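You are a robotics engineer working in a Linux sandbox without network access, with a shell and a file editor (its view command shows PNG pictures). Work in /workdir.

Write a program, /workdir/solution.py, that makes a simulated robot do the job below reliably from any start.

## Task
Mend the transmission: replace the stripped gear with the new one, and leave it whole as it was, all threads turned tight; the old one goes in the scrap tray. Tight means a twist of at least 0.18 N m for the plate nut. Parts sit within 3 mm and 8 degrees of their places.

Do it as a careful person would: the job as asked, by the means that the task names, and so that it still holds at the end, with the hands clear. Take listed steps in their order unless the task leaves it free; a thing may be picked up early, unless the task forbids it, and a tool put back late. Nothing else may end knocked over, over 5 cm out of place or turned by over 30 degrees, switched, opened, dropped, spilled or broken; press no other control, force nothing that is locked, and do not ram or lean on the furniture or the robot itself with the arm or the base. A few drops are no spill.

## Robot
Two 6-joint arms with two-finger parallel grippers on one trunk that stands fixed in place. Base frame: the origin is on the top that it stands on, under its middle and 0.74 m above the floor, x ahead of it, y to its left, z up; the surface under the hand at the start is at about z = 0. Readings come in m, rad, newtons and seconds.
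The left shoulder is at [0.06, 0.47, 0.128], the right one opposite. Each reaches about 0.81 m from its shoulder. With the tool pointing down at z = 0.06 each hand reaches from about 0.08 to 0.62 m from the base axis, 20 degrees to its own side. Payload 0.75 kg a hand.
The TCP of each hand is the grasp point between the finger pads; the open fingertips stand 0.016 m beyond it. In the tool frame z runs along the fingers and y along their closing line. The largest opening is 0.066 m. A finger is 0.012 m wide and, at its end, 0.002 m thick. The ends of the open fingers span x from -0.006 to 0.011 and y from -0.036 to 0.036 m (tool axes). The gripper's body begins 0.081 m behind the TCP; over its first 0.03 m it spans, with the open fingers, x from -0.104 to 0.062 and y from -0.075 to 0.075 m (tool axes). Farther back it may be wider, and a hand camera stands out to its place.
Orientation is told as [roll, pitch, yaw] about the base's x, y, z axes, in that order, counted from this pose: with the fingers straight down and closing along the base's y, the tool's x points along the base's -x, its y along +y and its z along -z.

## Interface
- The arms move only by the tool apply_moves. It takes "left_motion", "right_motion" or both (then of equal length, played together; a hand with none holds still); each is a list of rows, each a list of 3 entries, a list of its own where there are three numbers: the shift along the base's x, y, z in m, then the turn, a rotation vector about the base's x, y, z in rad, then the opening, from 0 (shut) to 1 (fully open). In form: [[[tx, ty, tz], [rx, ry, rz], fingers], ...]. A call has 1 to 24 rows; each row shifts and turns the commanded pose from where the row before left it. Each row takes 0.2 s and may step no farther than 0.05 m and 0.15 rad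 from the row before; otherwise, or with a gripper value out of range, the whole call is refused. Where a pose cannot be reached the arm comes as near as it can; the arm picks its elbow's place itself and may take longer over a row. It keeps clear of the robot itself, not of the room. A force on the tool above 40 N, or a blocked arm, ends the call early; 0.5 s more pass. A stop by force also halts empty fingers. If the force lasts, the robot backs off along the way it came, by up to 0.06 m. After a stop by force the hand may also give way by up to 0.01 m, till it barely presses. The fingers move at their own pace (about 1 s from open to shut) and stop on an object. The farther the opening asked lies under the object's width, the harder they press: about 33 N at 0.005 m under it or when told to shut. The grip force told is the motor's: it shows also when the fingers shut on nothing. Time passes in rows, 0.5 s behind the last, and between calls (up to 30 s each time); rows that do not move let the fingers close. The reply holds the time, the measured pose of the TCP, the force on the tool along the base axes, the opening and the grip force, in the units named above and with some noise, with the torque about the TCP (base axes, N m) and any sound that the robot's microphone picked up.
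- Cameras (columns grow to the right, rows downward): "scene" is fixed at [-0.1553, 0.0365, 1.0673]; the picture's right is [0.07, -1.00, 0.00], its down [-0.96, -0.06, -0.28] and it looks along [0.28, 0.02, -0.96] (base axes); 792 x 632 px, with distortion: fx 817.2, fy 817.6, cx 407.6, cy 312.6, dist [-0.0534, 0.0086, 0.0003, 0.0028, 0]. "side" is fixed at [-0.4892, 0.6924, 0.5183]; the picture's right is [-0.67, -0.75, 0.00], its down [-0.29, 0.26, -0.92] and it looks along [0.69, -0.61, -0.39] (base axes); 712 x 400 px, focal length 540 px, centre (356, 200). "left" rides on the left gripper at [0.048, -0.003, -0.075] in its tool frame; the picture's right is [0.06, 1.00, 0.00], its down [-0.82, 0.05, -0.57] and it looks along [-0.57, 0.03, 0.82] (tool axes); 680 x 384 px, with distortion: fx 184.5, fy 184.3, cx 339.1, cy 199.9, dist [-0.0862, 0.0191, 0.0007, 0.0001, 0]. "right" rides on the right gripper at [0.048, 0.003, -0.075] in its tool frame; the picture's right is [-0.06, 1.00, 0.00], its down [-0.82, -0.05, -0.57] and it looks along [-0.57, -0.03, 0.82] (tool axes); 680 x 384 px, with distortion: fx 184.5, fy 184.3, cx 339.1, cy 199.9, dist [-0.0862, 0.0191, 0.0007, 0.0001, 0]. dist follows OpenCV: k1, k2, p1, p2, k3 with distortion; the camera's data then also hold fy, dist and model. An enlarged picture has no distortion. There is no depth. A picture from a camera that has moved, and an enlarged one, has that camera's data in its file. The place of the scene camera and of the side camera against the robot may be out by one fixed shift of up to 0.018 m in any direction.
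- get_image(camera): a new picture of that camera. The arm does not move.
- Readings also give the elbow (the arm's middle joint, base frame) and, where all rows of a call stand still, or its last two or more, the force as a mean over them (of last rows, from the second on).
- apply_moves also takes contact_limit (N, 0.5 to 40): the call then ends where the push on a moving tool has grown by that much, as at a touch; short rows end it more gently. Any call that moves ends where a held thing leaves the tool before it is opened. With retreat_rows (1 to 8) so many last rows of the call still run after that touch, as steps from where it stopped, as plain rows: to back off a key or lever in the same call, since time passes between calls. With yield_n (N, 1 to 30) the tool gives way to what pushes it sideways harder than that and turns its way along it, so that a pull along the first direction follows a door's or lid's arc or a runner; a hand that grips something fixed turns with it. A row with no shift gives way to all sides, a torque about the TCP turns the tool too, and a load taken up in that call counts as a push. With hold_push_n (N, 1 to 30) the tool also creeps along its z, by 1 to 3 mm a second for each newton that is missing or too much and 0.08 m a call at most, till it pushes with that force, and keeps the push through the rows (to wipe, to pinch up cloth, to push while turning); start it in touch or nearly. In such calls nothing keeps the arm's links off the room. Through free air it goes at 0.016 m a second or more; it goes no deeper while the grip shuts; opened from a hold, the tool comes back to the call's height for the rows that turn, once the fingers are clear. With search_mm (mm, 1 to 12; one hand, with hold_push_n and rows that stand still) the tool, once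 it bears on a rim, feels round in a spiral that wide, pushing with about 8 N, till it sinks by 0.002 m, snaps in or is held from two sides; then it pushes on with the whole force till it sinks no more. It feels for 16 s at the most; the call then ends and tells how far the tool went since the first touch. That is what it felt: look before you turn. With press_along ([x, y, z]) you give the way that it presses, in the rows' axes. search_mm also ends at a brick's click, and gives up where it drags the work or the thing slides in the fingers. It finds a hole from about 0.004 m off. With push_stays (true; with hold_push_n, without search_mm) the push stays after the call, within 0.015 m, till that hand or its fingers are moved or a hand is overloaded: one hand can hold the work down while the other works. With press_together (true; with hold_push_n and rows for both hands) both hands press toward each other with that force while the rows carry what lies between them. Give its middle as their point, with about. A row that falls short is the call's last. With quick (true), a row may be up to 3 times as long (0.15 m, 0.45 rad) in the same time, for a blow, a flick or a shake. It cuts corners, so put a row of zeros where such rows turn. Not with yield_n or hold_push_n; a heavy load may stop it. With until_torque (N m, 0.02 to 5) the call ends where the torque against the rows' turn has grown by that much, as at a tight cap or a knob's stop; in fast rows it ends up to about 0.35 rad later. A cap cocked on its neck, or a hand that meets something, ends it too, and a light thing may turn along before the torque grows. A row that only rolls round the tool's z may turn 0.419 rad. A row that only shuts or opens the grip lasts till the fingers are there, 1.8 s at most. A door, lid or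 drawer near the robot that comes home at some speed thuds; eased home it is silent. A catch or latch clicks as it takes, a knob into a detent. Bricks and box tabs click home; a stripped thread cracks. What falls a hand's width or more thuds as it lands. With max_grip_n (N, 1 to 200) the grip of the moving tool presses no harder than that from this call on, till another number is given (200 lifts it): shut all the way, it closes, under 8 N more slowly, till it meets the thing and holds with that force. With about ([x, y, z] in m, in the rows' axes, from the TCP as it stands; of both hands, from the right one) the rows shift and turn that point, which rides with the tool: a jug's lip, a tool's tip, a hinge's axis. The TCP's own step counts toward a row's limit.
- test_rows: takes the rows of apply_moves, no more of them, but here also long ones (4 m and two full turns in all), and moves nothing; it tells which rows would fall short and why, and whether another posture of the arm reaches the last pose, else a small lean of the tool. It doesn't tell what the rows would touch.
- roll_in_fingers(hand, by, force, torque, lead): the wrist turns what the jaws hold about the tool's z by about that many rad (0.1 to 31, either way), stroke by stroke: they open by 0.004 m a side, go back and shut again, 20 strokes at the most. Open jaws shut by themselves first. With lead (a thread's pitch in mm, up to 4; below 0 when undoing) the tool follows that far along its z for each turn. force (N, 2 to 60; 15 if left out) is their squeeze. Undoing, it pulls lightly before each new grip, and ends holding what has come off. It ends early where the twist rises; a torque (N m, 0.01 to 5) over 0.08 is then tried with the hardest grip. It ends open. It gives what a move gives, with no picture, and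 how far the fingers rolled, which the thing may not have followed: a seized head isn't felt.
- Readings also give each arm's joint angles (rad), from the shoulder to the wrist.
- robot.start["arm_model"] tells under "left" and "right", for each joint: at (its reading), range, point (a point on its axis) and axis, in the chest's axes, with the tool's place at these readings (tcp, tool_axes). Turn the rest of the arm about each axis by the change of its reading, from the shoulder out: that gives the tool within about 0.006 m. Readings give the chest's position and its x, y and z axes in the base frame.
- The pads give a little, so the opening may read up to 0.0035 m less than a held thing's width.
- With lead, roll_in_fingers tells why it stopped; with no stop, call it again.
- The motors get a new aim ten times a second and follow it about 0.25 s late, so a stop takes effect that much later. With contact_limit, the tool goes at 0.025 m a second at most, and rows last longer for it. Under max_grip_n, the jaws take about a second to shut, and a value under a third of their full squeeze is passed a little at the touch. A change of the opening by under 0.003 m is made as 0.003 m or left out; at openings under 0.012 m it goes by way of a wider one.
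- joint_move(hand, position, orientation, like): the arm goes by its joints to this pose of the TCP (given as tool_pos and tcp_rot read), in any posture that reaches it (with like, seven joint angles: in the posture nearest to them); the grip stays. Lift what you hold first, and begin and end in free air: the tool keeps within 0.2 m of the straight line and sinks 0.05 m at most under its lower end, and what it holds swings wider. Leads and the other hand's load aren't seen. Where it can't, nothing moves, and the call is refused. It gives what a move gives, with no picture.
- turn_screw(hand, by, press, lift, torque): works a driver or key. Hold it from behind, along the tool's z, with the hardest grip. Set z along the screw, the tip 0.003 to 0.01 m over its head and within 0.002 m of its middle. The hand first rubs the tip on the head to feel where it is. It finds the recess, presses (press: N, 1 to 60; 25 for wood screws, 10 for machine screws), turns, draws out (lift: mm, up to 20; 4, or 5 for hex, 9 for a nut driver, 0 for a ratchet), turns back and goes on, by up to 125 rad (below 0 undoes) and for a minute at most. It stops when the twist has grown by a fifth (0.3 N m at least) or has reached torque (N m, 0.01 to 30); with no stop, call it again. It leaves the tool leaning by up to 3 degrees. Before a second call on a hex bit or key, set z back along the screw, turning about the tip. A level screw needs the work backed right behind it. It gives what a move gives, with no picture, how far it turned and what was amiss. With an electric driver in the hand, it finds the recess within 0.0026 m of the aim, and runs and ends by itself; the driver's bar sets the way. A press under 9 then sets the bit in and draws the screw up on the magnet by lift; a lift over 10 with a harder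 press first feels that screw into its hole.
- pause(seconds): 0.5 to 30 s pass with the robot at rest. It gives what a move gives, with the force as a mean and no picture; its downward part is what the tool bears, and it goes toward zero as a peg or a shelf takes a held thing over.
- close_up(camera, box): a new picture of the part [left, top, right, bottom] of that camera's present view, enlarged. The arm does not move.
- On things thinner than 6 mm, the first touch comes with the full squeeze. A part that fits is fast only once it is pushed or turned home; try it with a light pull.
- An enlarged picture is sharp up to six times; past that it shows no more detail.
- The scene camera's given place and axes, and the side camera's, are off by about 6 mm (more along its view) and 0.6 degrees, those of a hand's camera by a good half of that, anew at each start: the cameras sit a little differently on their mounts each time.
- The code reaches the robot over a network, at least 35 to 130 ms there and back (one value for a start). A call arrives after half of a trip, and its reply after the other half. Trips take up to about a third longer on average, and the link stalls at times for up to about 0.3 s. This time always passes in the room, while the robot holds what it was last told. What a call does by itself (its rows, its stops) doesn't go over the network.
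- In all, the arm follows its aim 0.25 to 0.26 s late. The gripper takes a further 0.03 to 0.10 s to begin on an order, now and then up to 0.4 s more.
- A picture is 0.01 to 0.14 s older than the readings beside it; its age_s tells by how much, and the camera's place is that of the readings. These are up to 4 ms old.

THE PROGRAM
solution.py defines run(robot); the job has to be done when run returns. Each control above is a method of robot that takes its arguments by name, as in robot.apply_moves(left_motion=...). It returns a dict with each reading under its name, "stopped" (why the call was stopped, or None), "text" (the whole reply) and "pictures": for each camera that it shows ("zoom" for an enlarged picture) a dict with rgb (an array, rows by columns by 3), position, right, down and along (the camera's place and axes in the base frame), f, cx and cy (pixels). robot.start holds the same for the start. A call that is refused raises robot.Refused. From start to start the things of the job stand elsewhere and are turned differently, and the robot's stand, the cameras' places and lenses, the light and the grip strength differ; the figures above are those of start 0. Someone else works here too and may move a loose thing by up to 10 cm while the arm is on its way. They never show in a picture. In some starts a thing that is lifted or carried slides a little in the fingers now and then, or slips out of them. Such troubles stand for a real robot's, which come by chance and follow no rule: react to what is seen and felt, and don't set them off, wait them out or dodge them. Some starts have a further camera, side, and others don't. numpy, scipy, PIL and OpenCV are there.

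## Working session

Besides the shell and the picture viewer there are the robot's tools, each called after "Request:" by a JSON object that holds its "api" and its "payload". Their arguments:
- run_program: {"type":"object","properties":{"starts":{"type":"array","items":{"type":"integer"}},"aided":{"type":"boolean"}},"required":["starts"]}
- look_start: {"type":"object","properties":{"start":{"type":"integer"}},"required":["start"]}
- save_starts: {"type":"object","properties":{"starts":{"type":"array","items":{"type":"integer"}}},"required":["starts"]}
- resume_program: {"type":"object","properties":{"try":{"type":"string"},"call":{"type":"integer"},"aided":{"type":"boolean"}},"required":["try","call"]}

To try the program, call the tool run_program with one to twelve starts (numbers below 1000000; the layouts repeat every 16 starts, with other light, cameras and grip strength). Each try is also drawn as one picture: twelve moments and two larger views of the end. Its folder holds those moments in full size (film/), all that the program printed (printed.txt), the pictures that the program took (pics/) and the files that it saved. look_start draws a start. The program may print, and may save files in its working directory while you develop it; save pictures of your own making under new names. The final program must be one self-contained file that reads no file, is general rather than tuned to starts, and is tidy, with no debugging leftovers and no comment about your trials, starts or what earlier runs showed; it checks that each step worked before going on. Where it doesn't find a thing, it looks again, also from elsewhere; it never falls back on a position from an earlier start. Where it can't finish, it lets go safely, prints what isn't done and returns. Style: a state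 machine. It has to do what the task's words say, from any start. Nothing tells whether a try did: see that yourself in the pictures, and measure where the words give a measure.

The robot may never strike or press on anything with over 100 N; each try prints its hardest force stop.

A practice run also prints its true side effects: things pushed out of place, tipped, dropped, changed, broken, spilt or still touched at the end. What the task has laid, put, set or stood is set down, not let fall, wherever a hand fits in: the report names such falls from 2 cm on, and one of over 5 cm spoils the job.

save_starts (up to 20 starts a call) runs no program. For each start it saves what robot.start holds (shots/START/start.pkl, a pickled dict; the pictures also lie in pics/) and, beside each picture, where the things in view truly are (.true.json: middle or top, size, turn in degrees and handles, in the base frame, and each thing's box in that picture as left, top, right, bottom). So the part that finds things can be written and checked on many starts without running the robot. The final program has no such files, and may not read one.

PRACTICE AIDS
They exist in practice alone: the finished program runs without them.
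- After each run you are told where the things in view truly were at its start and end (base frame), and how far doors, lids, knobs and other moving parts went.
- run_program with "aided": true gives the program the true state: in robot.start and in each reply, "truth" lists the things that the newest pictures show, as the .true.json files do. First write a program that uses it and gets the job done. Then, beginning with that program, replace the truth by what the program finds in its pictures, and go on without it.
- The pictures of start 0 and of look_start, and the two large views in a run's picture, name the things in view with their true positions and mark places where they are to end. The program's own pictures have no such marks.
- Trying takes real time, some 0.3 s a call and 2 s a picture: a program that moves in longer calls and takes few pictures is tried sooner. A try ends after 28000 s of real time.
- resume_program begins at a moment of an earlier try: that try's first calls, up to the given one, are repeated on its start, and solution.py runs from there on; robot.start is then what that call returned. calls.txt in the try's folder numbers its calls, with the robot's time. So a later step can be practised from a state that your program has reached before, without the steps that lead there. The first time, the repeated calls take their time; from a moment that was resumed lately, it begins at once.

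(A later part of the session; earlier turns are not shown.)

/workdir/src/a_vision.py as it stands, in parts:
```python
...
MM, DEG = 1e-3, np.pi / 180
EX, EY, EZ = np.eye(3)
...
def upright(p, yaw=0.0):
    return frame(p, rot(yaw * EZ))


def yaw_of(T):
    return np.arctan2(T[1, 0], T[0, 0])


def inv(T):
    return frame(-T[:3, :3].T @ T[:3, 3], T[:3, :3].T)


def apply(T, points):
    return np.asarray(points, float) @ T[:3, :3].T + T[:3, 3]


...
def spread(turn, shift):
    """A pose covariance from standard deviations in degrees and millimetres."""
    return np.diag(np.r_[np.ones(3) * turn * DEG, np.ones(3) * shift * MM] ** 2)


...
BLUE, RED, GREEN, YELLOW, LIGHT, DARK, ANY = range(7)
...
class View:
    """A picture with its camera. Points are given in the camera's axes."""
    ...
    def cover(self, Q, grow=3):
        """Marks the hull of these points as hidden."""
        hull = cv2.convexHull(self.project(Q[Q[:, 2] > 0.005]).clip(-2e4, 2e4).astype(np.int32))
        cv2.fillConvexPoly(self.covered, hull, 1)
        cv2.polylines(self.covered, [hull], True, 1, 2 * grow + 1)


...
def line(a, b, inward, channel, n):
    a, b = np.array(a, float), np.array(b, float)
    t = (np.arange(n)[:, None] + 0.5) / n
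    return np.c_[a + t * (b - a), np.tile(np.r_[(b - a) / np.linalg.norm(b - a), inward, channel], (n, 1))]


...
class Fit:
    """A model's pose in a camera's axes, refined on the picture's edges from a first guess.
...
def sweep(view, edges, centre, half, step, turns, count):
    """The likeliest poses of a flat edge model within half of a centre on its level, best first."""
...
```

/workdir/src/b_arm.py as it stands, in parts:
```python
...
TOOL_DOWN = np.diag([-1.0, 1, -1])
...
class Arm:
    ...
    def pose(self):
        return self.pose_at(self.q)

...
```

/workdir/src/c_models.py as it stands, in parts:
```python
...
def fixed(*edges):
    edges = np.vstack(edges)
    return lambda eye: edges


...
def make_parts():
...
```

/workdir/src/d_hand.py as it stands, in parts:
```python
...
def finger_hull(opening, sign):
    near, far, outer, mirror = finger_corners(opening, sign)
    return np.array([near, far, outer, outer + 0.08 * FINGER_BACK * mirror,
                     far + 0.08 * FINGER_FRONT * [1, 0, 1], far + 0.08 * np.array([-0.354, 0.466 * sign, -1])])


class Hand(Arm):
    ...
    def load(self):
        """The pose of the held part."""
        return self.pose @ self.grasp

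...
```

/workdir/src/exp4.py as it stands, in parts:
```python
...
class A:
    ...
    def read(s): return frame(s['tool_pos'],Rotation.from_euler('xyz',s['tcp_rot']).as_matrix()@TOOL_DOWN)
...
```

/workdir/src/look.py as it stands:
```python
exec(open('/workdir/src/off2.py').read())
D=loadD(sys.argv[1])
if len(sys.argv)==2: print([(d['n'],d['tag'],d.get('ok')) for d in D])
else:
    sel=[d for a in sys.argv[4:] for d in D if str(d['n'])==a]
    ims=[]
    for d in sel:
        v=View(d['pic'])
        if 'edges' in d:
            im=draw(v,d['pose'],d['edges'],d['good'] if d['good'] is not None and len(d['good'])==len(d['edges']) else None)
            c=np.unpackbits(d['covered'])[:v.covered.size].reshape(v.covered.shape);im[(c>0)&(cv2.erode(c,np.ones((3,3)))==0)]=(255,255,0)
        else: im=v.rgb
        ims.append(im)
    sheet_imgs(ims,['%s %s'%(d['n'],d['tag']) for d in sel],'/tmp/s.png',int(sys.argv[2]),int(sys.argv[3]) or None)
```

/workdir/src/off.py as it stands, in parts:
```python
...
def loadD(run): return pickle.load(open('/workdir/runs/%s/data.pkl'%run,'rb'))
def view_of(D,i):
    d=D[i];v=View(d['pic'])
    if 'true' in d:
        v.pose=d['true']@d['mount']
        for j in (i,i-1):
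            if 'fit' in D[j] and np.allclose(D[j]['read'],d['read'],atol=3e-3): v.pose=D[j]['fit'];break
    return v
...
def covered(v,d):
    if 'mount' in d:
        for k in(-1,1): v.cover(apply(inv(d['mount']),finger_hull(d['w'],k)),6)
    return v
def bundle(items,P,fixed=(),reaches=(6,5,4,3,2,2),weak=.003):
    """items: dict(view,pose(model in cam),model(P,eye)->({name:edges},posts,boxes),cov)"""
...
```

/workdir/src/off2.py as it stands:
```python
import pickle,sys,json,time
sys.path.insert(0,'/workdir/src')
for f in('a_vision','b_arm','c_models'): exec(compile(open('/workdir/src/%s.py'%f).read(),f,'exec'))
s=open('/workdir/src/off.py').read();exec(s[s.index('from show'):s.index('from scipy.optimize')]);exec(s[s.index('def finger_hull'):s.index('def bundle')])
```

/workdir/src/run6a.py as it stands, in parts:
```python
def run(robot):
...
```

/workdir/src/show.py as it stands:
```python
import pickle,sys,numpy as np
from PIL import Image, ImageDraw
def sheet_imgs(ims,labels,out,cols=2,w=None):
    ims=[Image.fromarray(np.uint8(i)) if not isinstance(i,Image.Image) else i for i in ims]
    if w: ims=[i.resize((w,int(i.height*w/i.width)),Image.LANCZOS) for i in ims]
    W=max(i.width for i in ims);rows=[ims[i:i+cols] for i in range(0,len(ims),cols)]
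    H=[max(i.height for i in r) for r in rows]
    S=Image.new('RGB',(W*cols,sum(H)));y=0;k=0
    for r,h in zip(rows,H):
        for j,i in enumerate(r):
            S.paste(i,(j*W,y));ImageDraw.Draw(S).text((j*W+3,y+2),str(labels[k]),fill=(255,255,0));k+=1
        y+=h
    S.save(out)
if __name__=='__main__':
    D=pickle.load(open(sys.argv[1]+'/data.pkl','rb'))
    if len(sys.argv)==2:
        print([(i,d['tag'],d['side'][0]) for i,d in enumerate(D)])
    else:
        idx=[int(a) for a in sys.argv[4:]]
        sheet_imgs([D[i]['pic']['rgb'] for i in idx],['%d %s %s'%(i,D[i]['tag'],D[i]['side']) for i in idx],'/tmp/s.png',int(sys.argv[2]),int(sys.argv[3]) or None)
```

```bash
cd /workdir; grep -h -i "short\|reach" runs/*/printed.txt runs/*/log.txt | grep -v "move<reach\|<reach<" | cut -c1-420 | head -20; grep -h "allow" runs/*/printed.txt | head -4 | cut -c1-400; grep -h "\[" runs/010_start1/log.txt | grep -o "\['stops so far[^]]*, '.*" | cut -c1-400| head -5; sed -n 1,14p runs/010_start1/log.txt | cut -c1-400
```

```text
left hand would fall short: row 1 (row 1: the arm would meet the robot's body; short by 0.036 m and 0.0 rad; no clear posture reaches the last pose from here)
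every row is in reach
left hand would fall short: row 1 (row 1: the arm is stretched; short by 0.232 m and 0.0 rad; no clear posture reaches the last pose from here)
right hand would fall short: row 1 (row 1: the arm would meet the other arm; short by 0.244 m and 0.0 rad; no clear posture reaches the last pose from here)
right hand would fall short: row 1 (row 1: the arm would meet the other arm; short by 0.23 m and 0.0 rad; no clear posture reaches the last pose from here)
{'stopped': None, 'text': 'every row is in reach', 'every row is in reach': '', 'pictures': {}}
{'stopped': None, 'text': 'every row is in reach', 'every row is in reach': '', 'pictures': {}}
nut1 every row is in reach
nut_1 every row is in reach
115 r move<settle<carry<take t396 [ -10.1 -142.5   27. ] [-0.   0.3 90.1] lag [-2.9  8.2 -2.8] F [0.1, -2.1, 0.4] Mz -0.05 w 0.0435 33.6 ["right hand out of reach, approached as far as the arm can: row 1 (row 1: the arm would meet the robot's body; short by 0.004 m and 0.017 rad)"]
116 r move<settle<carry<take t397 [ -10.2 -142.5   27. ] [-0.   0.4 90.1] lag [-3.6 11.7 -0.4] F [0.5, -1.3, 0.6] Mz -0.02 w 0.0435 33.1 ["right hand out of reach, approached as far as the arm can: row 1 (row 1: the arm would meet the robot's body; short by 0.008 m and 0.0 rad)"]
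117 r move<settle<carry<take t398 [ -10.2 -142.5   26.9] [-0.   0.4 90.1] lag [-3.6 11.6 -0.3] F [0.1, -1.3, 1.2] Mz 0.02 w 0.0435 32.5 ["right hand out of reach, approached as far as the arm can: row 1 (row 1: the arm would meet the robot's body; short by 0.008 m and 0.0 rad)"]
118 r move<settle<carry<take t398 [ -10.2 -142.5   26.9] [-0.   0.4 90.1] lag [-3.6 11.6 -0.3] F [0.3, -2.2, 1.0] Mz -0.01 w 0.0435 33.0 ["right hand out of reach, approached as far as the arm can: row 1 (row 1: the arm would meet the robot's body; short by 0.009 m and 0.0 rad)"]
119 r move<settle<carry<take t399 [ -10.2 -142.5   26.9] [-0.   0.4 90.1] lag [-3.6 11.6 -0.3] F [0.7, -1.1, 0.8] Mz -0.01 w 0.0435 32.9 ["right hand out of reach, approached as far as the arm can: row 1 (row 1: the arm would meet the robot's body; short by 0.008 m and 0.0 rad)"]
120 r move<settle<carry<take t400 [ -10.2 -142.4   26.9] [-0.   0.4 90.1] lag [-3.6 11.5 -0.2] F [0.4, -1.7, 0.0] Mz 0.01 w 0.0435 32.2 ["right hand out of reach, approached as far as the arm can: row 1 (row 1: the arm would meet the robot's body; short by 0.007 m and 0.0 rad)"]
121 r move<settle<carry<take t401 [ -10.2 -142.5   25.8] [-0.   0.5 90.1] lag [-2.8  8.2 -1.5] F [0.2, -3.4, 0.8] Mz -0.01 w 0.0435 32.1 ["right hand out of reach, approached as far as the arm can: row 1 (row 1: the arm would meet the robot's body; short by 0.007 m and 0.0 rad)"]
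122 r move<settle<carry<take t401 [ -10.2 -142.4   25.6] [-0.   0.4 90.1] lag [-2.8  8.1 -1.3] F [0.4, -2.4, 0.4] Mz -0.01 w 0.0435 32.8 ["right hand out of reach, approached as far as the arm can: row 1 (row 1: the arm would meet the robot's body; short by 0.007 m and 0.0 rad)"]
126 r move<carry<take t405 [  -9.5 -143.8   18.4] [-0.6  1.  90.2] lag [-5.8 10.9 52.8] F [0.4, -0.3, -4.6] Mz -0.04 w 0.0576 0.0 ["right hand out of reach, approached as far as the arm can: row 1 (row 1: the arm would meet the robot's body; short by 0.009 m and 0.017 rad)"]
128 r move<carry<take t406 [  -9.5 -143.6   18.6] [-0.6  1.  90.2] lag [ -5.    8.  176.9] F [0.1, 0.5, -3.8] Mz -0.03 w 0.0576 0.1 ["right hand out of reach, approached as far as the arm can: row 1 (row 1: the arm would meet the robot's body; short by 0.042 m and 0.035 rad)"]
right joints allow a turn about the tool's z of: [1.92, -4.014]
['stops so far: 1, the hardest at 46 N', 'stopped in row 3 (right hand): the force on the tool passed its limit at 46 N (the readings are from after the stop); the commanded pose is now the measured one']
['stops so far: 2, the hardest at 46 N', 'stopped in row 3 (right hand): the force on the tool passed its limit at 45 N (the readings are from after the stop); the commanded pose is now the measured one']
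['stops so far: 3, the hardest at 46 N', 'stopped in row 3 (right hand): the force on the tool passed its limit at 46 N (the readings are from after the stop); the commanded pose is now the measured one']
['stops so far: 4, the hardest at 46 N', 'stopped in row 3 (right hand): the force on the tool passed its limit at 46 N (the readings are from after the stop); the commanded pose is now the measured one']
['stops so far: 5, the hardest at 46 N', 'stopped in row 3 (right hand): the force on the tool passed its limit at 45 N (the readings are from after the stop); the commanded pose is now the measured one']
2 r move<survey t306 [135.3   1.3 176.8] [-0.1  1.4 89.9] lag [-0.5  3.8  4.3] F [-0.1, -6.9, -2.1] Mz 0.04 w 0.0659 0.0 
3 r move<survey t306 [140.8   1.9 188. ] [ 0.1  0.5 90. ] lag [-3.2  0.  17.8] F [-0.3, 1.4, -2.8] Mz 0.01 w 0.0659 0.0 
  look bare plate 0.54 160 strain 1.0 moved [ 0.2  0.7 -2.9] [-0.04 -0.02 -0.13] [ 0.07  0.02  0.11 -2.15  2.28 -3.97] [ 2.1  2.8 -0.5]
6 r move<survey t309 [140.7  31.5 165.7] [-0.2  0.5 60.3] lag [-4.7  2.3  4.5] F [-0.3, -8.2, -2.2] Mz 0.02 w 0.0659 0.1 
7 r move<survey t310 [139.5  31.5 172.7] [ 0.1 -0.3 60.2] lag [-4.2 -1.9 17.5] F [1.3, 8.3, 0.4] Mz 0.0 w 0.0659 0.0 
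  look bare plate 0.73 194 strain 19.4 moved [ 0.2 -2.   1. ] [-0.19 -0.3   0.17] [ 0.   -0.42  0.66 -2.08  1.83 -3.94] [ 2.   1.5 -0.5]
===== plate
10 r move<reach<take t311 [137.7  60.7 172.6] [ 0.1  0.1 89.9] lag [-2.5  1.6  5.5] F [-2.1, -10.2, -3.7] Mz -0.03 w 0.0602 0.0 
11 r move<reach<take t312 [139.4  60.9 180.8] [-0.1 -0.4 89.9] lag [-0.8 -0.3  9.7] F [-0.6, -6.9, -2.4] Mz -0.01 w 0.0602 0.1 
  look plate above 0.74 218 strain 8.1 moved [ 0.1 -1.7  1. ] [-0.01  0.21  0.01] [-0.03 -0.25  0.11 -2.1   2.4  -4.13] [ 1.6  0.8 -0.7]
14 r move<settle<reach<take t312 [139.8  60.5 177.6] [-0.1 -0.3 89.9] lag [-2.  -0.6  6.5] F [1.2, 4.1, 2.7] Mz 0.02 w 0.0602 0.0 
15 r move<reach<take t314 [138.7  57.2 135.1] [ 0.1 -0.  90. ] lag [-1.7  1.7 16. ] F [1.5, 10.0, 2.6] Mz -0.01 w 0.0602 0.1 
  look plate near 0.77 191 strain 2.7 moved [0.1 0.4 0.7] [-0.    0.02 -0.08] [-0.05 -0.2  -0.15 -2.11  2.64 -4.23] [ 1.6  1.1 -0.9]
17 r move<reach<take t315 [140.1  59.4 119.7] [-0.1  0.9 90.1] lag [-1.5  1.5  1.7] F [0.2, -1.0, 1.8] Mz 0.01 w 0.0602 0.1 
```

```bash
cd /workdir; python3 src/look.py 011_start1; python3 src/look.py 011_start1 3 640 7 9 25 29 30 102 106 110 112; python3 -c "
exec(open('/workdir/src/off2.py').read())
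for d in loadD('011_start1')[:8]: p=d['pic'];print(d['n'],p['rgb'].shape,p['f'],p['cx'],p['cy'])
"
```

```text
[(3, 'sight_rig ', True), (7, 'sight_part new gear', True), (9, 'sight_part new gear', True), (25, 'sight_held new gear', False), (29, 'sight_rig new gear', True), (30, 'sight_held new gear', False), (32, 'sight_rig new gear', True), (40, 'sight_held new gear', False), (42, 'sight_held new gear', False), (44, 'sight_rig new gear', True), (54, 'sight_held new gear', False), (56, 'sight_held new gear', False), (58, 'sight_rig new gear', True), (68, 'sight_held new gear', False), (70, 'sight_held new gear', False), (72, 'sight_rig new gear', True), (82, 'sight_held new gear', False), (84, 'sight_held new gear', False), (86, 'sight_rig new gear', True), (97, 'sight_held new gear', False), (102, 'sight_held new gear', False), (104, 'new gear seated', None), (106, 'sight_rig ', True), (110, 'sight_part pinion', True), (112, 'sight_part pinion', False)]
3 (385, 680, 3) 258.5 325.4 308.9
7 (385, 680, 3) 372.9 325.6 339.1
9 (385, 680, 3) 474.3 327.6 313.8
25 (385, 680, 3) 465.7 340.2 268.5
29 (385, 680, 3) 256.4 305.9 308.1
30 (385, 680, 3) 465.7 340.2 268.5
32 (385, 680, 3) 256.4 315.9 308.1
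40 (385, 680, 3) 465.7 340.2 268.5
```

View /tmp/s.png

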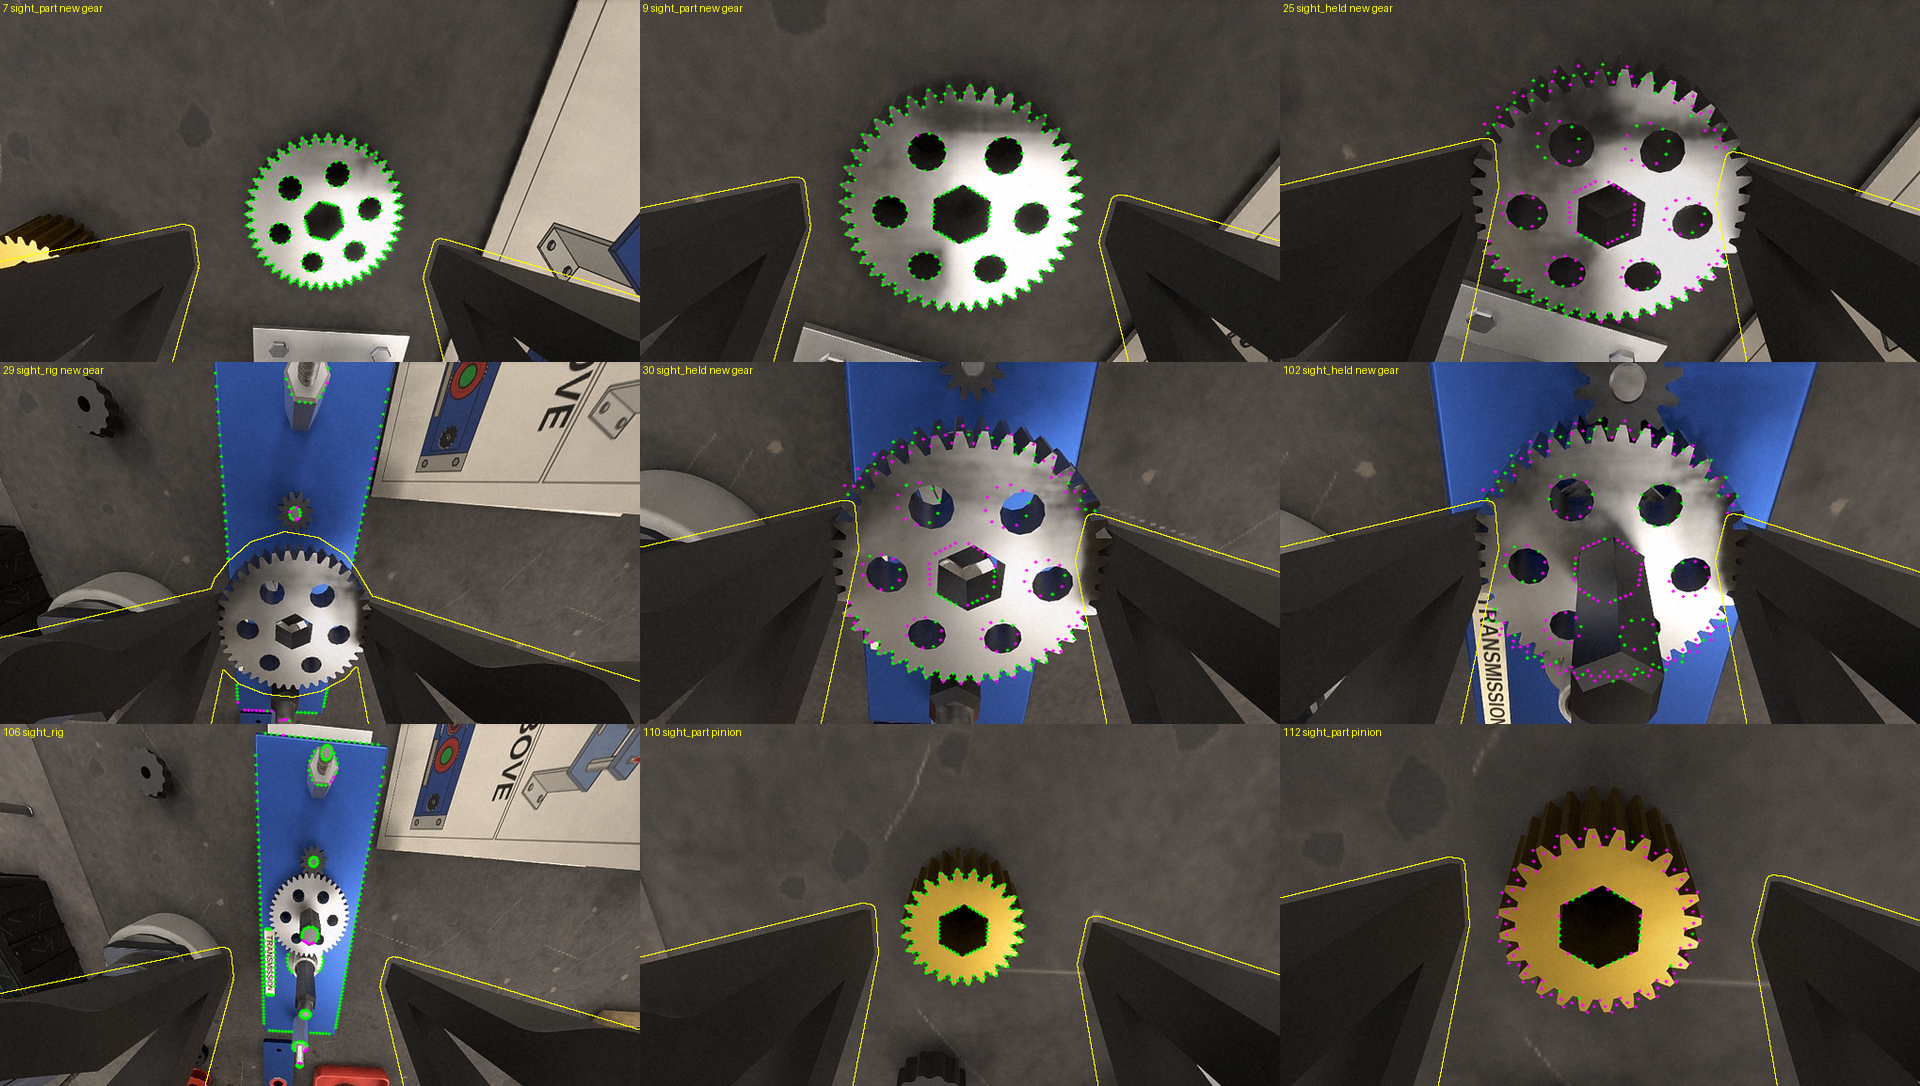

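View /workdir/start0/pics/000_left.png

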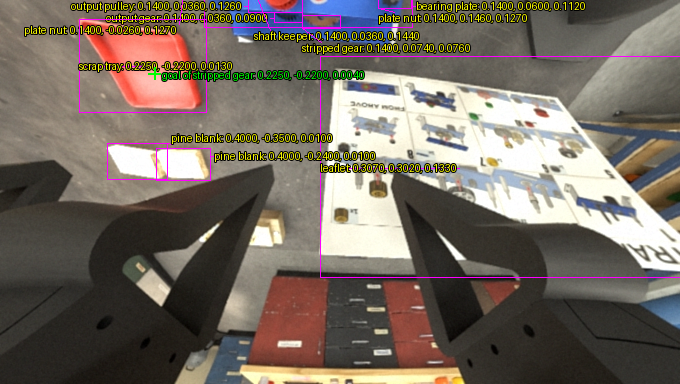

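```bash
cd /workdir; for r in runs/00[5-9]* runs/010*; do echo $r; grep -h "look" $r/log.txt $r/printed.txt 2>/dev/null | awk 'NR%14==6' | sed 's/.*moved//' | cut -c1-140|head -8; done 2>/dev/null | head -60; grep -n "nut1" -A32 runs/009_start1/log.txt | cut -c1-150 | sed -n 1,34p
```

```text
runs/005_start1
runs/006_start1
runs/006_start2
runs/007_start1
runs/007_start2
runs/008_start1
runs/008_start2
runs/009_start1
 [ 0.2 -0.5  0.1] [-0.02  0.01  0.03] [ 1.35 -0.83  0.98 -3.63 -0.7   2.3 ] [-0.6 -5.  -0.8]
runs/010_start1
 [-0.5 -0.3 -0.6] [ 0.08  0.08 -0.07] [-0.02 -0.36  0.16 -2.13  2.85 -4.2 ] [ 1.8  1.  -1. ]
 [-0.   0.3 -0.6] [ 0.03  0.15 -0.  ] [ 1.33 -0.51  0.78 -3.63 -0.55  2.17] [-0.7 -5.8 -0.9]
18:===== nut1
19-21 l move<reach<unscrew t16 [139.4 145.  193.4] [  0.6   0.2 160.3] lag [0.7 1.6 5.7] F [1.0, -6.1, 2.7] Mz -0.03 w 0.0358 0.0 ["left joints allow 
20-22 l move<reach<unscrew t16 [140.3 146.5 188.1] [ -0.3  -0.1 159.9] lag [1.1 0.1 0.1] F [-0.1, -1.1, 2.0] Mz 0.0 w 0.0358 0.0 ["left joints allow a
21:  look nut1 above 0.69 151 strain 1.8 moved [ 0.4 -1.2  1.1] [-0.17  0.11  0.04] [ 1.32 -1.01  1.3  -3.63 -0.81  2.3 ] [-0.6 -5.8 -0.3]
22-25 l move<reach<unscrew t20 [140.1 146.4 152.4] [ -0.   -0.1 160. ] lag [ 0.5 -0.9  0.2] F [0.5, -0.4, 3.6] Mz -0.02 w 0.0358 0.0 ["left joints all
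23:  look nut1 near 0.68 109 strain 1.3 moved [ 0.2 -0.5  0.1] [-0.02  0.01  0.03] [ 1.35 -0.83  0.98 -3.63 -0.7   2.3 ] [-0.6 -5.  -0.8]
24-27 l move<reach<unscrew t23 [140.2 146.6 146.1] [ -0.1  -0.1 159.8] lag [ 0.5 -1.4  0.2] F [-0.5, -0.9, 3.0] Mz -0.01 w 0.0358 0.0 ["left joints al
25-28 l move<settle<reach<unscrew t23 [140.2 145.9 141.3] [ -0.   -0.2 159.9] lag [ 0.3 -1.3 -0.1] F [0.3, 0.0, 3.0] Mz -0.02 w 0.0358 0.0 ["left join
26-31 l set_fingers<unscrew t24 [140.1 146.2 140.7] [ -0.2  -0.3 159.9] lag [ 1.6 -2.4  6.4] F [0.0, -0.5, -0.6] Mz 0.02 w 0.0227 33.0 ["left joints a
27-32 l unscrew t27 [141.5 146.8 141.3] [ 0.3 -0.2 59.6] lag [ 0.1 -3.7  9. ] F [-0.4, 1.7, -0.5] Mz -0.03 w 0.0224 33.2 ["left joints allow a turn ab
28-turned 4.537856055185257 rise 0.6226722467376211
29-33 l set_fingers<unscrew t28 [141.8 146.6 141.4] [ 0.2 -0.2 59.8] lag [ 1.1 -2.1  5.9] F [0.5, -0.1, 0.1] Mz 0.0 w 0.0355 0.0 ["left joints allow a
30-34 l move<unscrew t32 [141.1 144.9 141.4] [  0.1   0.3 159.7] lag [ 0.3 -1.7  6.2] F [-0.6, -1.5, -1.3] Mz -0.03 w 0.0355 0.1 ["left joints allow a
31-35 l move<settle<unscrew t33 [139.4 144.9 141.4] [  0.3  -0.3 160.1] lag [0.2 0.  5.8] F [0.2, -2.3, 0.5] Mz 0.05 w 0.0355 0.1 ["left joints allow 
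32-36 l move<settle<unscrew t34 [140.6 146.1 141.2] [  0.   -0.2 160.1] lag [ 0.6 -0.2  5.9] F [0.9, -2.3, 0.0] Mz 0.08 w 0.0355 0.0 ["left joints all
33-37 l set_fingers<unscrew t34 [141.  146.2 141.2] [  0.   -0.2 160.1] lag [ 0.9 -1.1  5.8] F [0.4, -4.6, -0.1] Mz -0.02 w 0.0237 33.2 ["left joints 
34-38 l unscrew t37 [141.1 146.4 142.3] [ 0.3  0.1 59.7] lag [ 1.1 -1.6  8.4] F [-0.8, -1.1, -6.2] Mz 0.01 w 0.0237 33.0 ["left joints allow a turn ab
35-turned 9.075712110370514 rise 1.0555273256675213
36-39 l set_fingers<unscrew t38 [141.1 146.8 142.1] [ 0.3 -0.  59.9] lag [ 1.1 -1.6  6. ] F [0.4, -2.3, -1.4] Mz 0.03 w 0.0358 0.1 ["left joints allow
37-40 l move<unscrew t42 [140.6 146.  142.4] [ -0.1   0.  160.3] lag [ 0.6 -2.   5.9] F [0.5, -2.2, 0.2] Mz 0.01 w 0.0358 0.0 ["left joints allow a tu
38-41 l set_fingers<unscrew t43 [140.3 145.9 142.4] [ -0.1   0.1 160.1] lag [ 0.9 -1.1  5.8] F [0.8, -3.7, 0.6] Mz 0.01 w 0.0243 33.4 ["left joints al
39-42 l unscrew t46 [141.2 146.3 143. ] [ 0.1 -0.2 60. ] lag [ 0.  -1.8  8.8] F [1.4, -4.4, -7.0] Mz -0.04 w 0.0243 33.5 ["left joints allow a turn ab
40-turned 13.61356816555577 rise 0.6741414986422278
41-43 l set_fingers<unscrew t47 [140.2 147.  143.2] [ 0.1 -0.4 60.1] lag [ 1.6 -1.8  5.7] F [1.1, -3.9, 0.3] Mz 0.02 w 0.0362 0.0 ["left joints allow 
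42-44 l move<unscrew t51 [140.1 146.1 143.5] [ -0.1   0.  160.4] lag [ 0.6 -2.1  5.5] F [-0.6, 1.4, -1.6] Mz 0.05 w 0.0362 0.1 ["left joints allow a t
43-45 l set_fingers<unscrew t52 [140.1 146.2 143.5] [ -0.1  -0.  160.1] lag [ 0.5 -1.6  5.7] F [1.4, -1.0, -0.2] Mz 0.0 w 0.0237 33.4 ["left joints al
44-46 l unscrew t55 [141.3 146.6 144.3] [ 0.2 -0.1 59.5] lag [-0.5 -2.3  8.7] F [2.5, -3.0, -3.2] Mz -0.02 w 0.0237 32.9 ["left joints allow a turn ab
45-turned 18.151424220741028 rise 0.7344892606708231
46-47 l set_fingers<unscrew t56 [140.6 146.5 144.3] [ 0.3 -0.  59.3] lag [ 1.4 -1.5  5.7] F [1.1, -3.3, 1.0] Mz 0.0 w 0.0358 0.1 ["left joints allow a
47-48 l move<unscrew t59 [140.1 146.  144.5] [ -0.1  -0.1 159.9] lag [ 0.2 -2.5  5.1] F [1.0, -1.2, -0.6] Mz 0.0 w 0.0358 0.1 ["left joints allow a tu
48-49 l set_fingers<unscrew t60 [140.2 146.3 144.7] [ -0.1   0.  159.7] lag [ 0.6 -2.3  5.7] F [0.2, -0.9, -1.8] Mz 0.01 w 0.0224 33.0 ["left joints a
49-50 l unscrew t63 [141.4 146.6 145.5] [ 0.2 -0.1 59.2] lag [-0.4 -2.5  8.8] F [2.8, -6.4, -2.4] Mz 0.0 w 0.0224 33.1 ["left joints allow a turn abou
50-turned 22.689280275926286 rise 0.7215401379036812
51-51 l set_fingers<unscrew t64 [140.6 146.6 146.9] [ 0.   0.1 59.1] lag [ 1.5 -1.9  4.3] F [0.3, -0.7, -1.1] Mz 0.05 w 0.0365 0.0 ["left joints allow
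```

```bash
cd /workdir; cat > /tmp/t.py <<'E'
exec(open('/workdir/src/off2.py').read())
D=loadD('011_start1');P=make_parts()
def polish(view,part,pose,half=.004):
    edges=part.edges(apply(inv(pose),view.pose[:3,3]))
    top=edges[edges[:,2]>part.height-.002]
    turns=yaw_of(pose)+np.arange(-6,7)*1.5*DEG if part.period else [0]
    return sweep(view,top,pose[:3,3],half,.0004,turns,1)[0]
for d in D:
    if not d['tag'].startswith('sight') or d['tag']=='sight_rig ': continue
    v=View(d['pic']);v.pose=d['true']@d['mount'];name=d['tag'].split(' ',1)[1];part=P[name];t=time.time()
    for k in(-1,1): v.cover(apply(inv(d['mount']),finger_hull(d['w'],k,.0034)),5)
    held='part' not in d['tag'];pose=d['true']@d['grasp'] if held else d['was']
    if d['n']==7: continue
    if d['n']==110: pose=upright([.0296,.2194,0],30*DEG)
    g=polish(v,part,pose,.005);f=Fit(v,part.edges,inv(v.pose)@g,spread([1.5,1.5,3],[2,2,1.5]))
    G=d['mount']@f.pose
    print(d['n'],d['tag'],'%.2f %d %.1f'%(f.share,f.count,f.strain),(G[:3,3]*1e3).round(2),np.degrees(Rotation.from_matrix(TOOL_DOWN@G[:3,:3]).as_euler('xyz')).round(2),'%.2fs'%(time.time()-t))
E
python3 /tmp/t.py
```

```text
9 sight_part new gear 1.00 257 0.0 [-0.53  1.1  36.64] [ -0.18  -0.2  120.62] 0.04s
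25 sight_held new gear 0.98 205 0.2 [-0.62  0.01 16.29] [ -0.76   0.6  119.27] 0.04s
29 sight_rig new gear 0.98 200 0.3 [-0.65  0.02 16.31] [ -0.84   0.64 119.28] 0.04s
30 sight_held new gear 0.98 205 0.6 [-0.63  0.01 16.31] [ -0.76   0.61 119.28] 0.04s
32 sight_rig new gear 0.98 199 0.1 [-0.63  0.05 16.2 ] [ -0.82   0.6  119.3 ] 0.04s
40 sight_held new gear 0.97 203 0.1 [-0.63  0.   16.32] [ -0.77   0.61 119.28] 0.04s
42 sight_held new gear 0.97 204 0.1 [-0.62  0.   16.31] [ -0.75   0.61 119.28] 0.04s
44 sight_rig new gear 0.99 202 0.3 [-0.65  0.04 16.24] [ -0.85   0.58 119.29] 0.04s
54 sight_held new gear 0.31 66 0.7 [-1.26  0.11 17.6 ] [ -0.08   0.29 120.14] 0.04s
56 sight_held new gear 0.34 71 1.3 [-1.4   0.05 17.85] [ -1.42   0.4  119.61] 0.04s
58 sight_rig new gear 0.41 85 1.1 [-1.1   0.23 17.84] [ -0.3   -0.07 120.03] 0.04s
68 sight_held new gear 0.33 70 2.1 [-1.31 -0.23 17.92] [ -0.34   0.99 119.46] 0.04s
70 sight_held new gear 0.36 75 0.9 [-1.49  0.15 17.85] [ -0.85   0.77 120.08] 0.04s
72 sight_rig new gear 0.42 86 0.9 [-1.27  0.02 17.37] [ -1.05   0.51 119.65] 0.04s
82 sight_held new gear 0.97 209 6.3 [ 0.31  0.05 19.34] [  1.72  -1.1  119.76] 0.04s
84 sight_held new gear 0.45 96 1.3 [-0.52 -0.21 18.02] [ -0.79   1.62 119.61] 0.04s
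86 sight_rig new gear 0.97 200 7.9 [ 0.33  0.1  19.18] [  1.7   -1.21 119.77] 0.04s
97 sight_held new gear 0.81 175 2.9 [-0.02  0.02 18.97] [ -0.27   0.19 119.76] 0.04s
102 sight_held new gear 0.78 167 3.0 [-0.01  0.04 18.97] [ -0.19   0.14 119.77] 0.04s
110 sight_part pinion 1.00 126 0.4 [-6.59 -3.84 63.62] [ -0.98   1.25 120.55] 0.02s
112 sight_part pinion 1.00 126 0.0 [-3.21 -1.96 43.53] [ -0.31   0.41 120.15] 0.02s
```

```bash
cd /workdir; python3 src/show.py runs/010_start1 | tr -d "'" | cut -c1-2500; python3 - <<'E'
import pickle,subprocess
D=pickle.load(open('runs/010_start1/data.pkl','rb'))
idx=[i for i,d in enumerate(D) if d['tag'].startswith('old') and d['side']=='right'][-6:]+[i for i,d in enumerate(D) if d['tag'] in('plate held wide','plate lying wide','output lying wide')]
subprocess.run(['python3','src/show.py','runs/010_start1','3','640']+[str(i) for i in idx])
E
```

```text
[(0, bare plate, r), (1, bare plate mid, r), (2, bare plate, r), (3, bare plate mid, r), (4, plate above, r), (5, plate above zoom, r), (6, plate near, r), (7, plate at, r), (8, plate gripped, r), (9, plate gripped, s), (10, plate held, r), (11, plate held wide, r), (12, plate off, s), (13, plate laid, r), (14, plate lying, r), (15, plate lying wide, r), (16, open, r), (17, open mid, r), (18, open, r), (19, open mid, r), (20, open, r), (21, open mid, r), (22, open, r), (23, open mid, r), (24, open, r), (25, open mid, r), (26, open, s), (27, open, s), (28, spacer above, r), (29, spacer above zoom, r), (30, spacer near, r), (31, spacer at, r), (32, spacer gripped, r), (33, spacer gripped, s), (34, spacer held, r), (35, spacer held wide, r), (36, spacer off, s), (37, spacer laid, r), (38, spacer lying, r), (39, spacer lying wide, r), (40, output above, r), (41, output above zoom, r), (42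, output near, r), (43, output at, r), (44, output gripped, r), (45, output gripped, s), (46, output held, r), (47, output held wide, r), (48, output off, s), (49, output laid, r), (50, output lying, r), (51, output lying wide, r), (52, half, l), (53, half mid, l), (54, half, l), (55, half mid, l), (56, half, l), (57, half mid, l), (58, half, l), (59, half mid, l), (60, half, l), (61, half mid, l), (62, pinion above, l), (63, pinion above zoom, l), (64, pinion near, l), (65, pinion at, l), (66, pinion gripped, l), (67, pinion gripped, s), (68, pinion held, l), (69, pinion held wide, l), (70, pinion off, s), (71, pinion laid, l), (72, pinion lying, l), (73, pinion lying wide, l), (74, old above, r), (75, old above zoom, r), (76, old near, r), (77, old at, r), (78, old gripped, r), (79, old gripped, s), (80, old held, r), (81, old held wide, r), (82, old off, s), (83, old laid, r), (84, old lying, r), (85, old lying wide, r), (86, empty, l), (87, empty mid, l), (88, empty, l), (89, empty mid, l), (90, empty, l), (91, empty mid, l), (92, empty, l), (93, empty mid, l), (94, empty, l), (95, empty mid, l), (96, empty, l), (97, empty mid, l), (98, empty, l), (99, empty mid, l), (100, empty, s), (101, empty, s)]
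```

View /tmp/s.png

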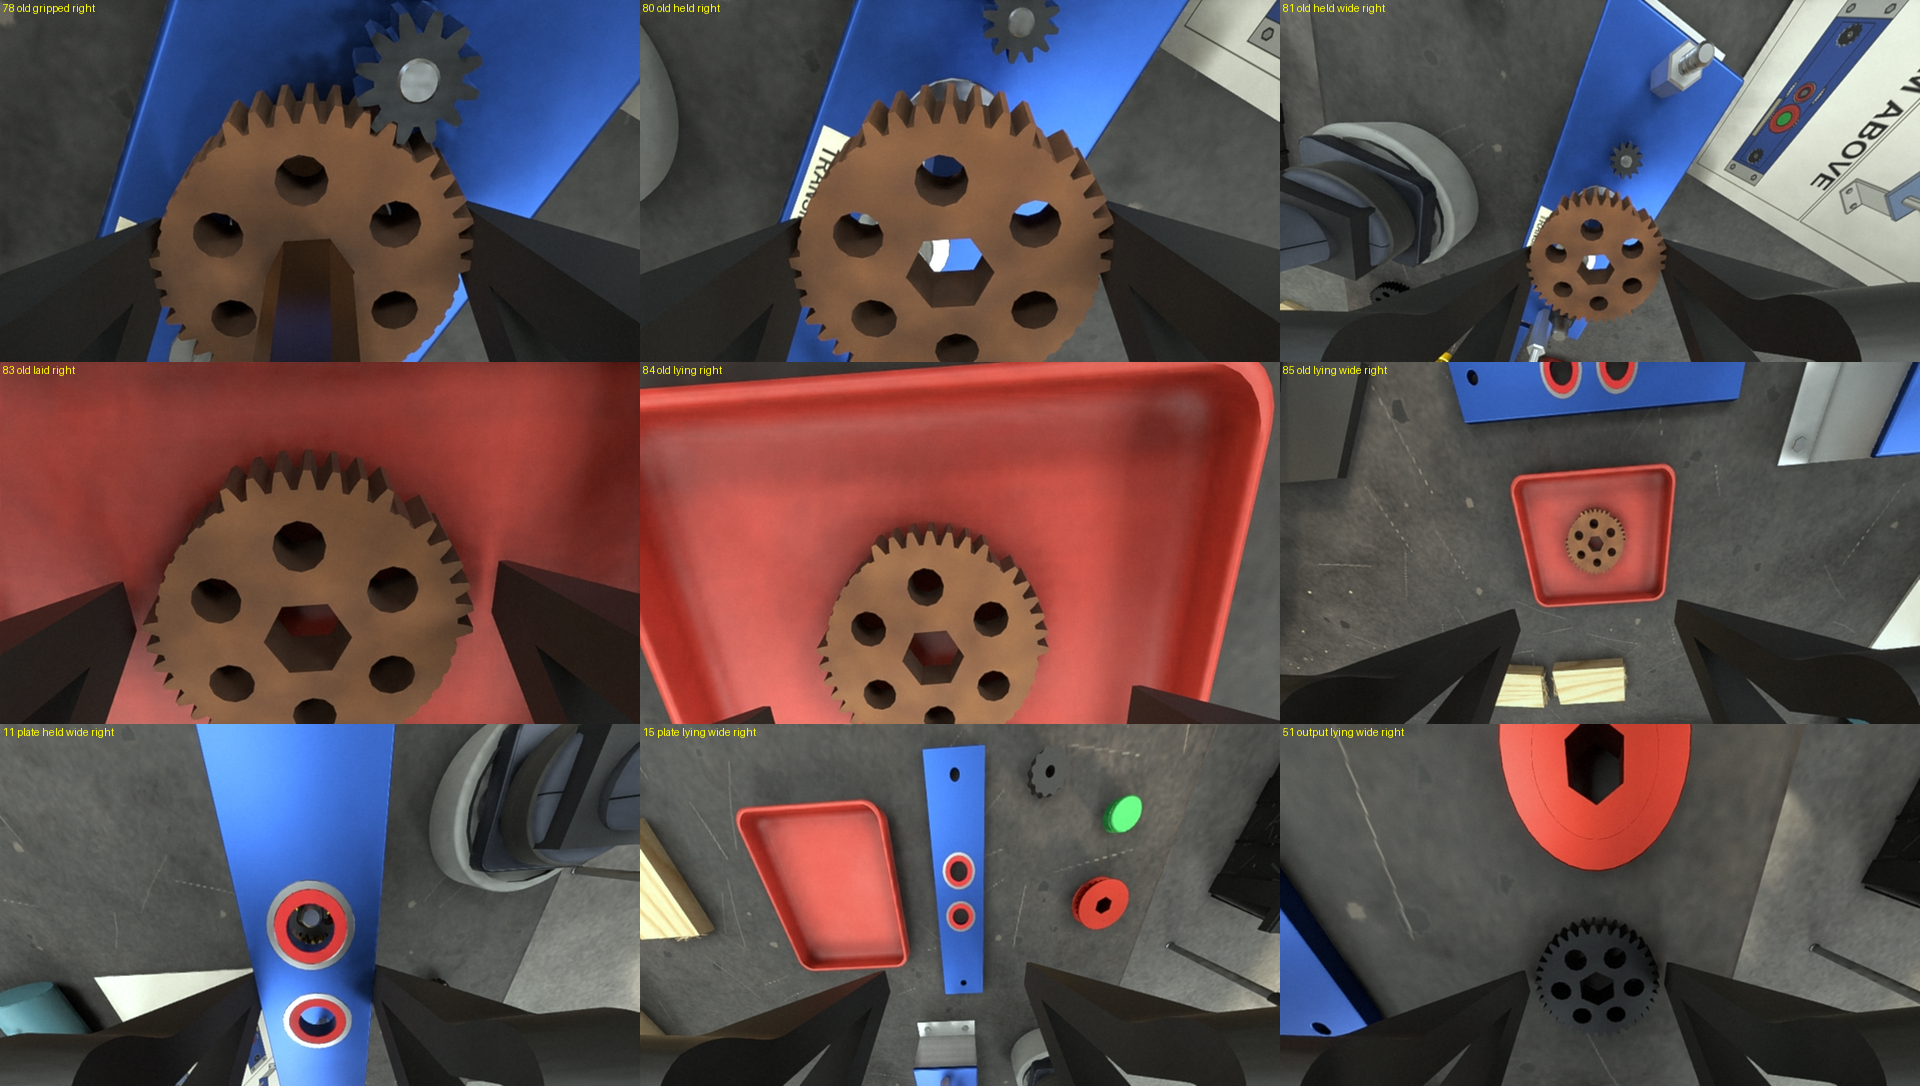

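```bash
cd /workdir; mkdir -p src/old; cp src/*.py src/old/; cat > /tmp/t.py <<'E'
exec(open('/workdir/src/off2.py').read())
D=loadD('010_start1')
def tray(P,eye):
    a,b,z=P['hx'],P['hy'],.024
    return {'x':np.vstack([line([s*a,-b+.012,z],[s*a,b-.012,z],-s*EX,RED,24) for s in(-1,1)]),'y':np.vstack([line([-a+.012,s*b,z],[a-.012,s*b,z],-s*EY,RED,20) for s in(-1,1)])},[],[]
exec(open('/workdir/src/off.py').read().split('from scipy.optimize import least_squares')[1].split('def teeth')[0])
items=[]
for i in(85,15):
    v=covered(view_of(D,i),D[i]);e=np.vstack(list(tray(dict(hx=.055,hy=.065),0)[0].values()))
    g=sweep(v,e,np.array([.2,-.2,0]),.1,.002,np.arange(0,180,5)*DEG,1)[0];print(g[:3,3],yaw_of(g)/DEG)
    f=Fit(v,fixed(e),inv(v.pose)@g,spread([1,1,4],[3,3,2]));print(f.share,f.count,(v.pose@f.pose)[:3,3])
    items.append(dict(view=v,pose=f.pose,model=tray,cov=spread([1,1,4],[3,3,1])))
bundle(items,dict(hx=.055,hy=.065))
E
python3 /tmp/t.py
```

```text
[ 0.226 -0.218  0.   ] 0.0
1.0 88 [ 0.2263 -0.218  -0.0007]
[ 0.22  -0.224  0.   ] 0.0
0.7590361445783133 63 [ 0.2203 -0.2239  0.0027]
hx 55.43±0.26  hy 65.14±0.29
   x            n   96 found 1.00 good 0.99 med -0.00
   y            n   76 found 0.74 good 0.74 med -0.01
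```

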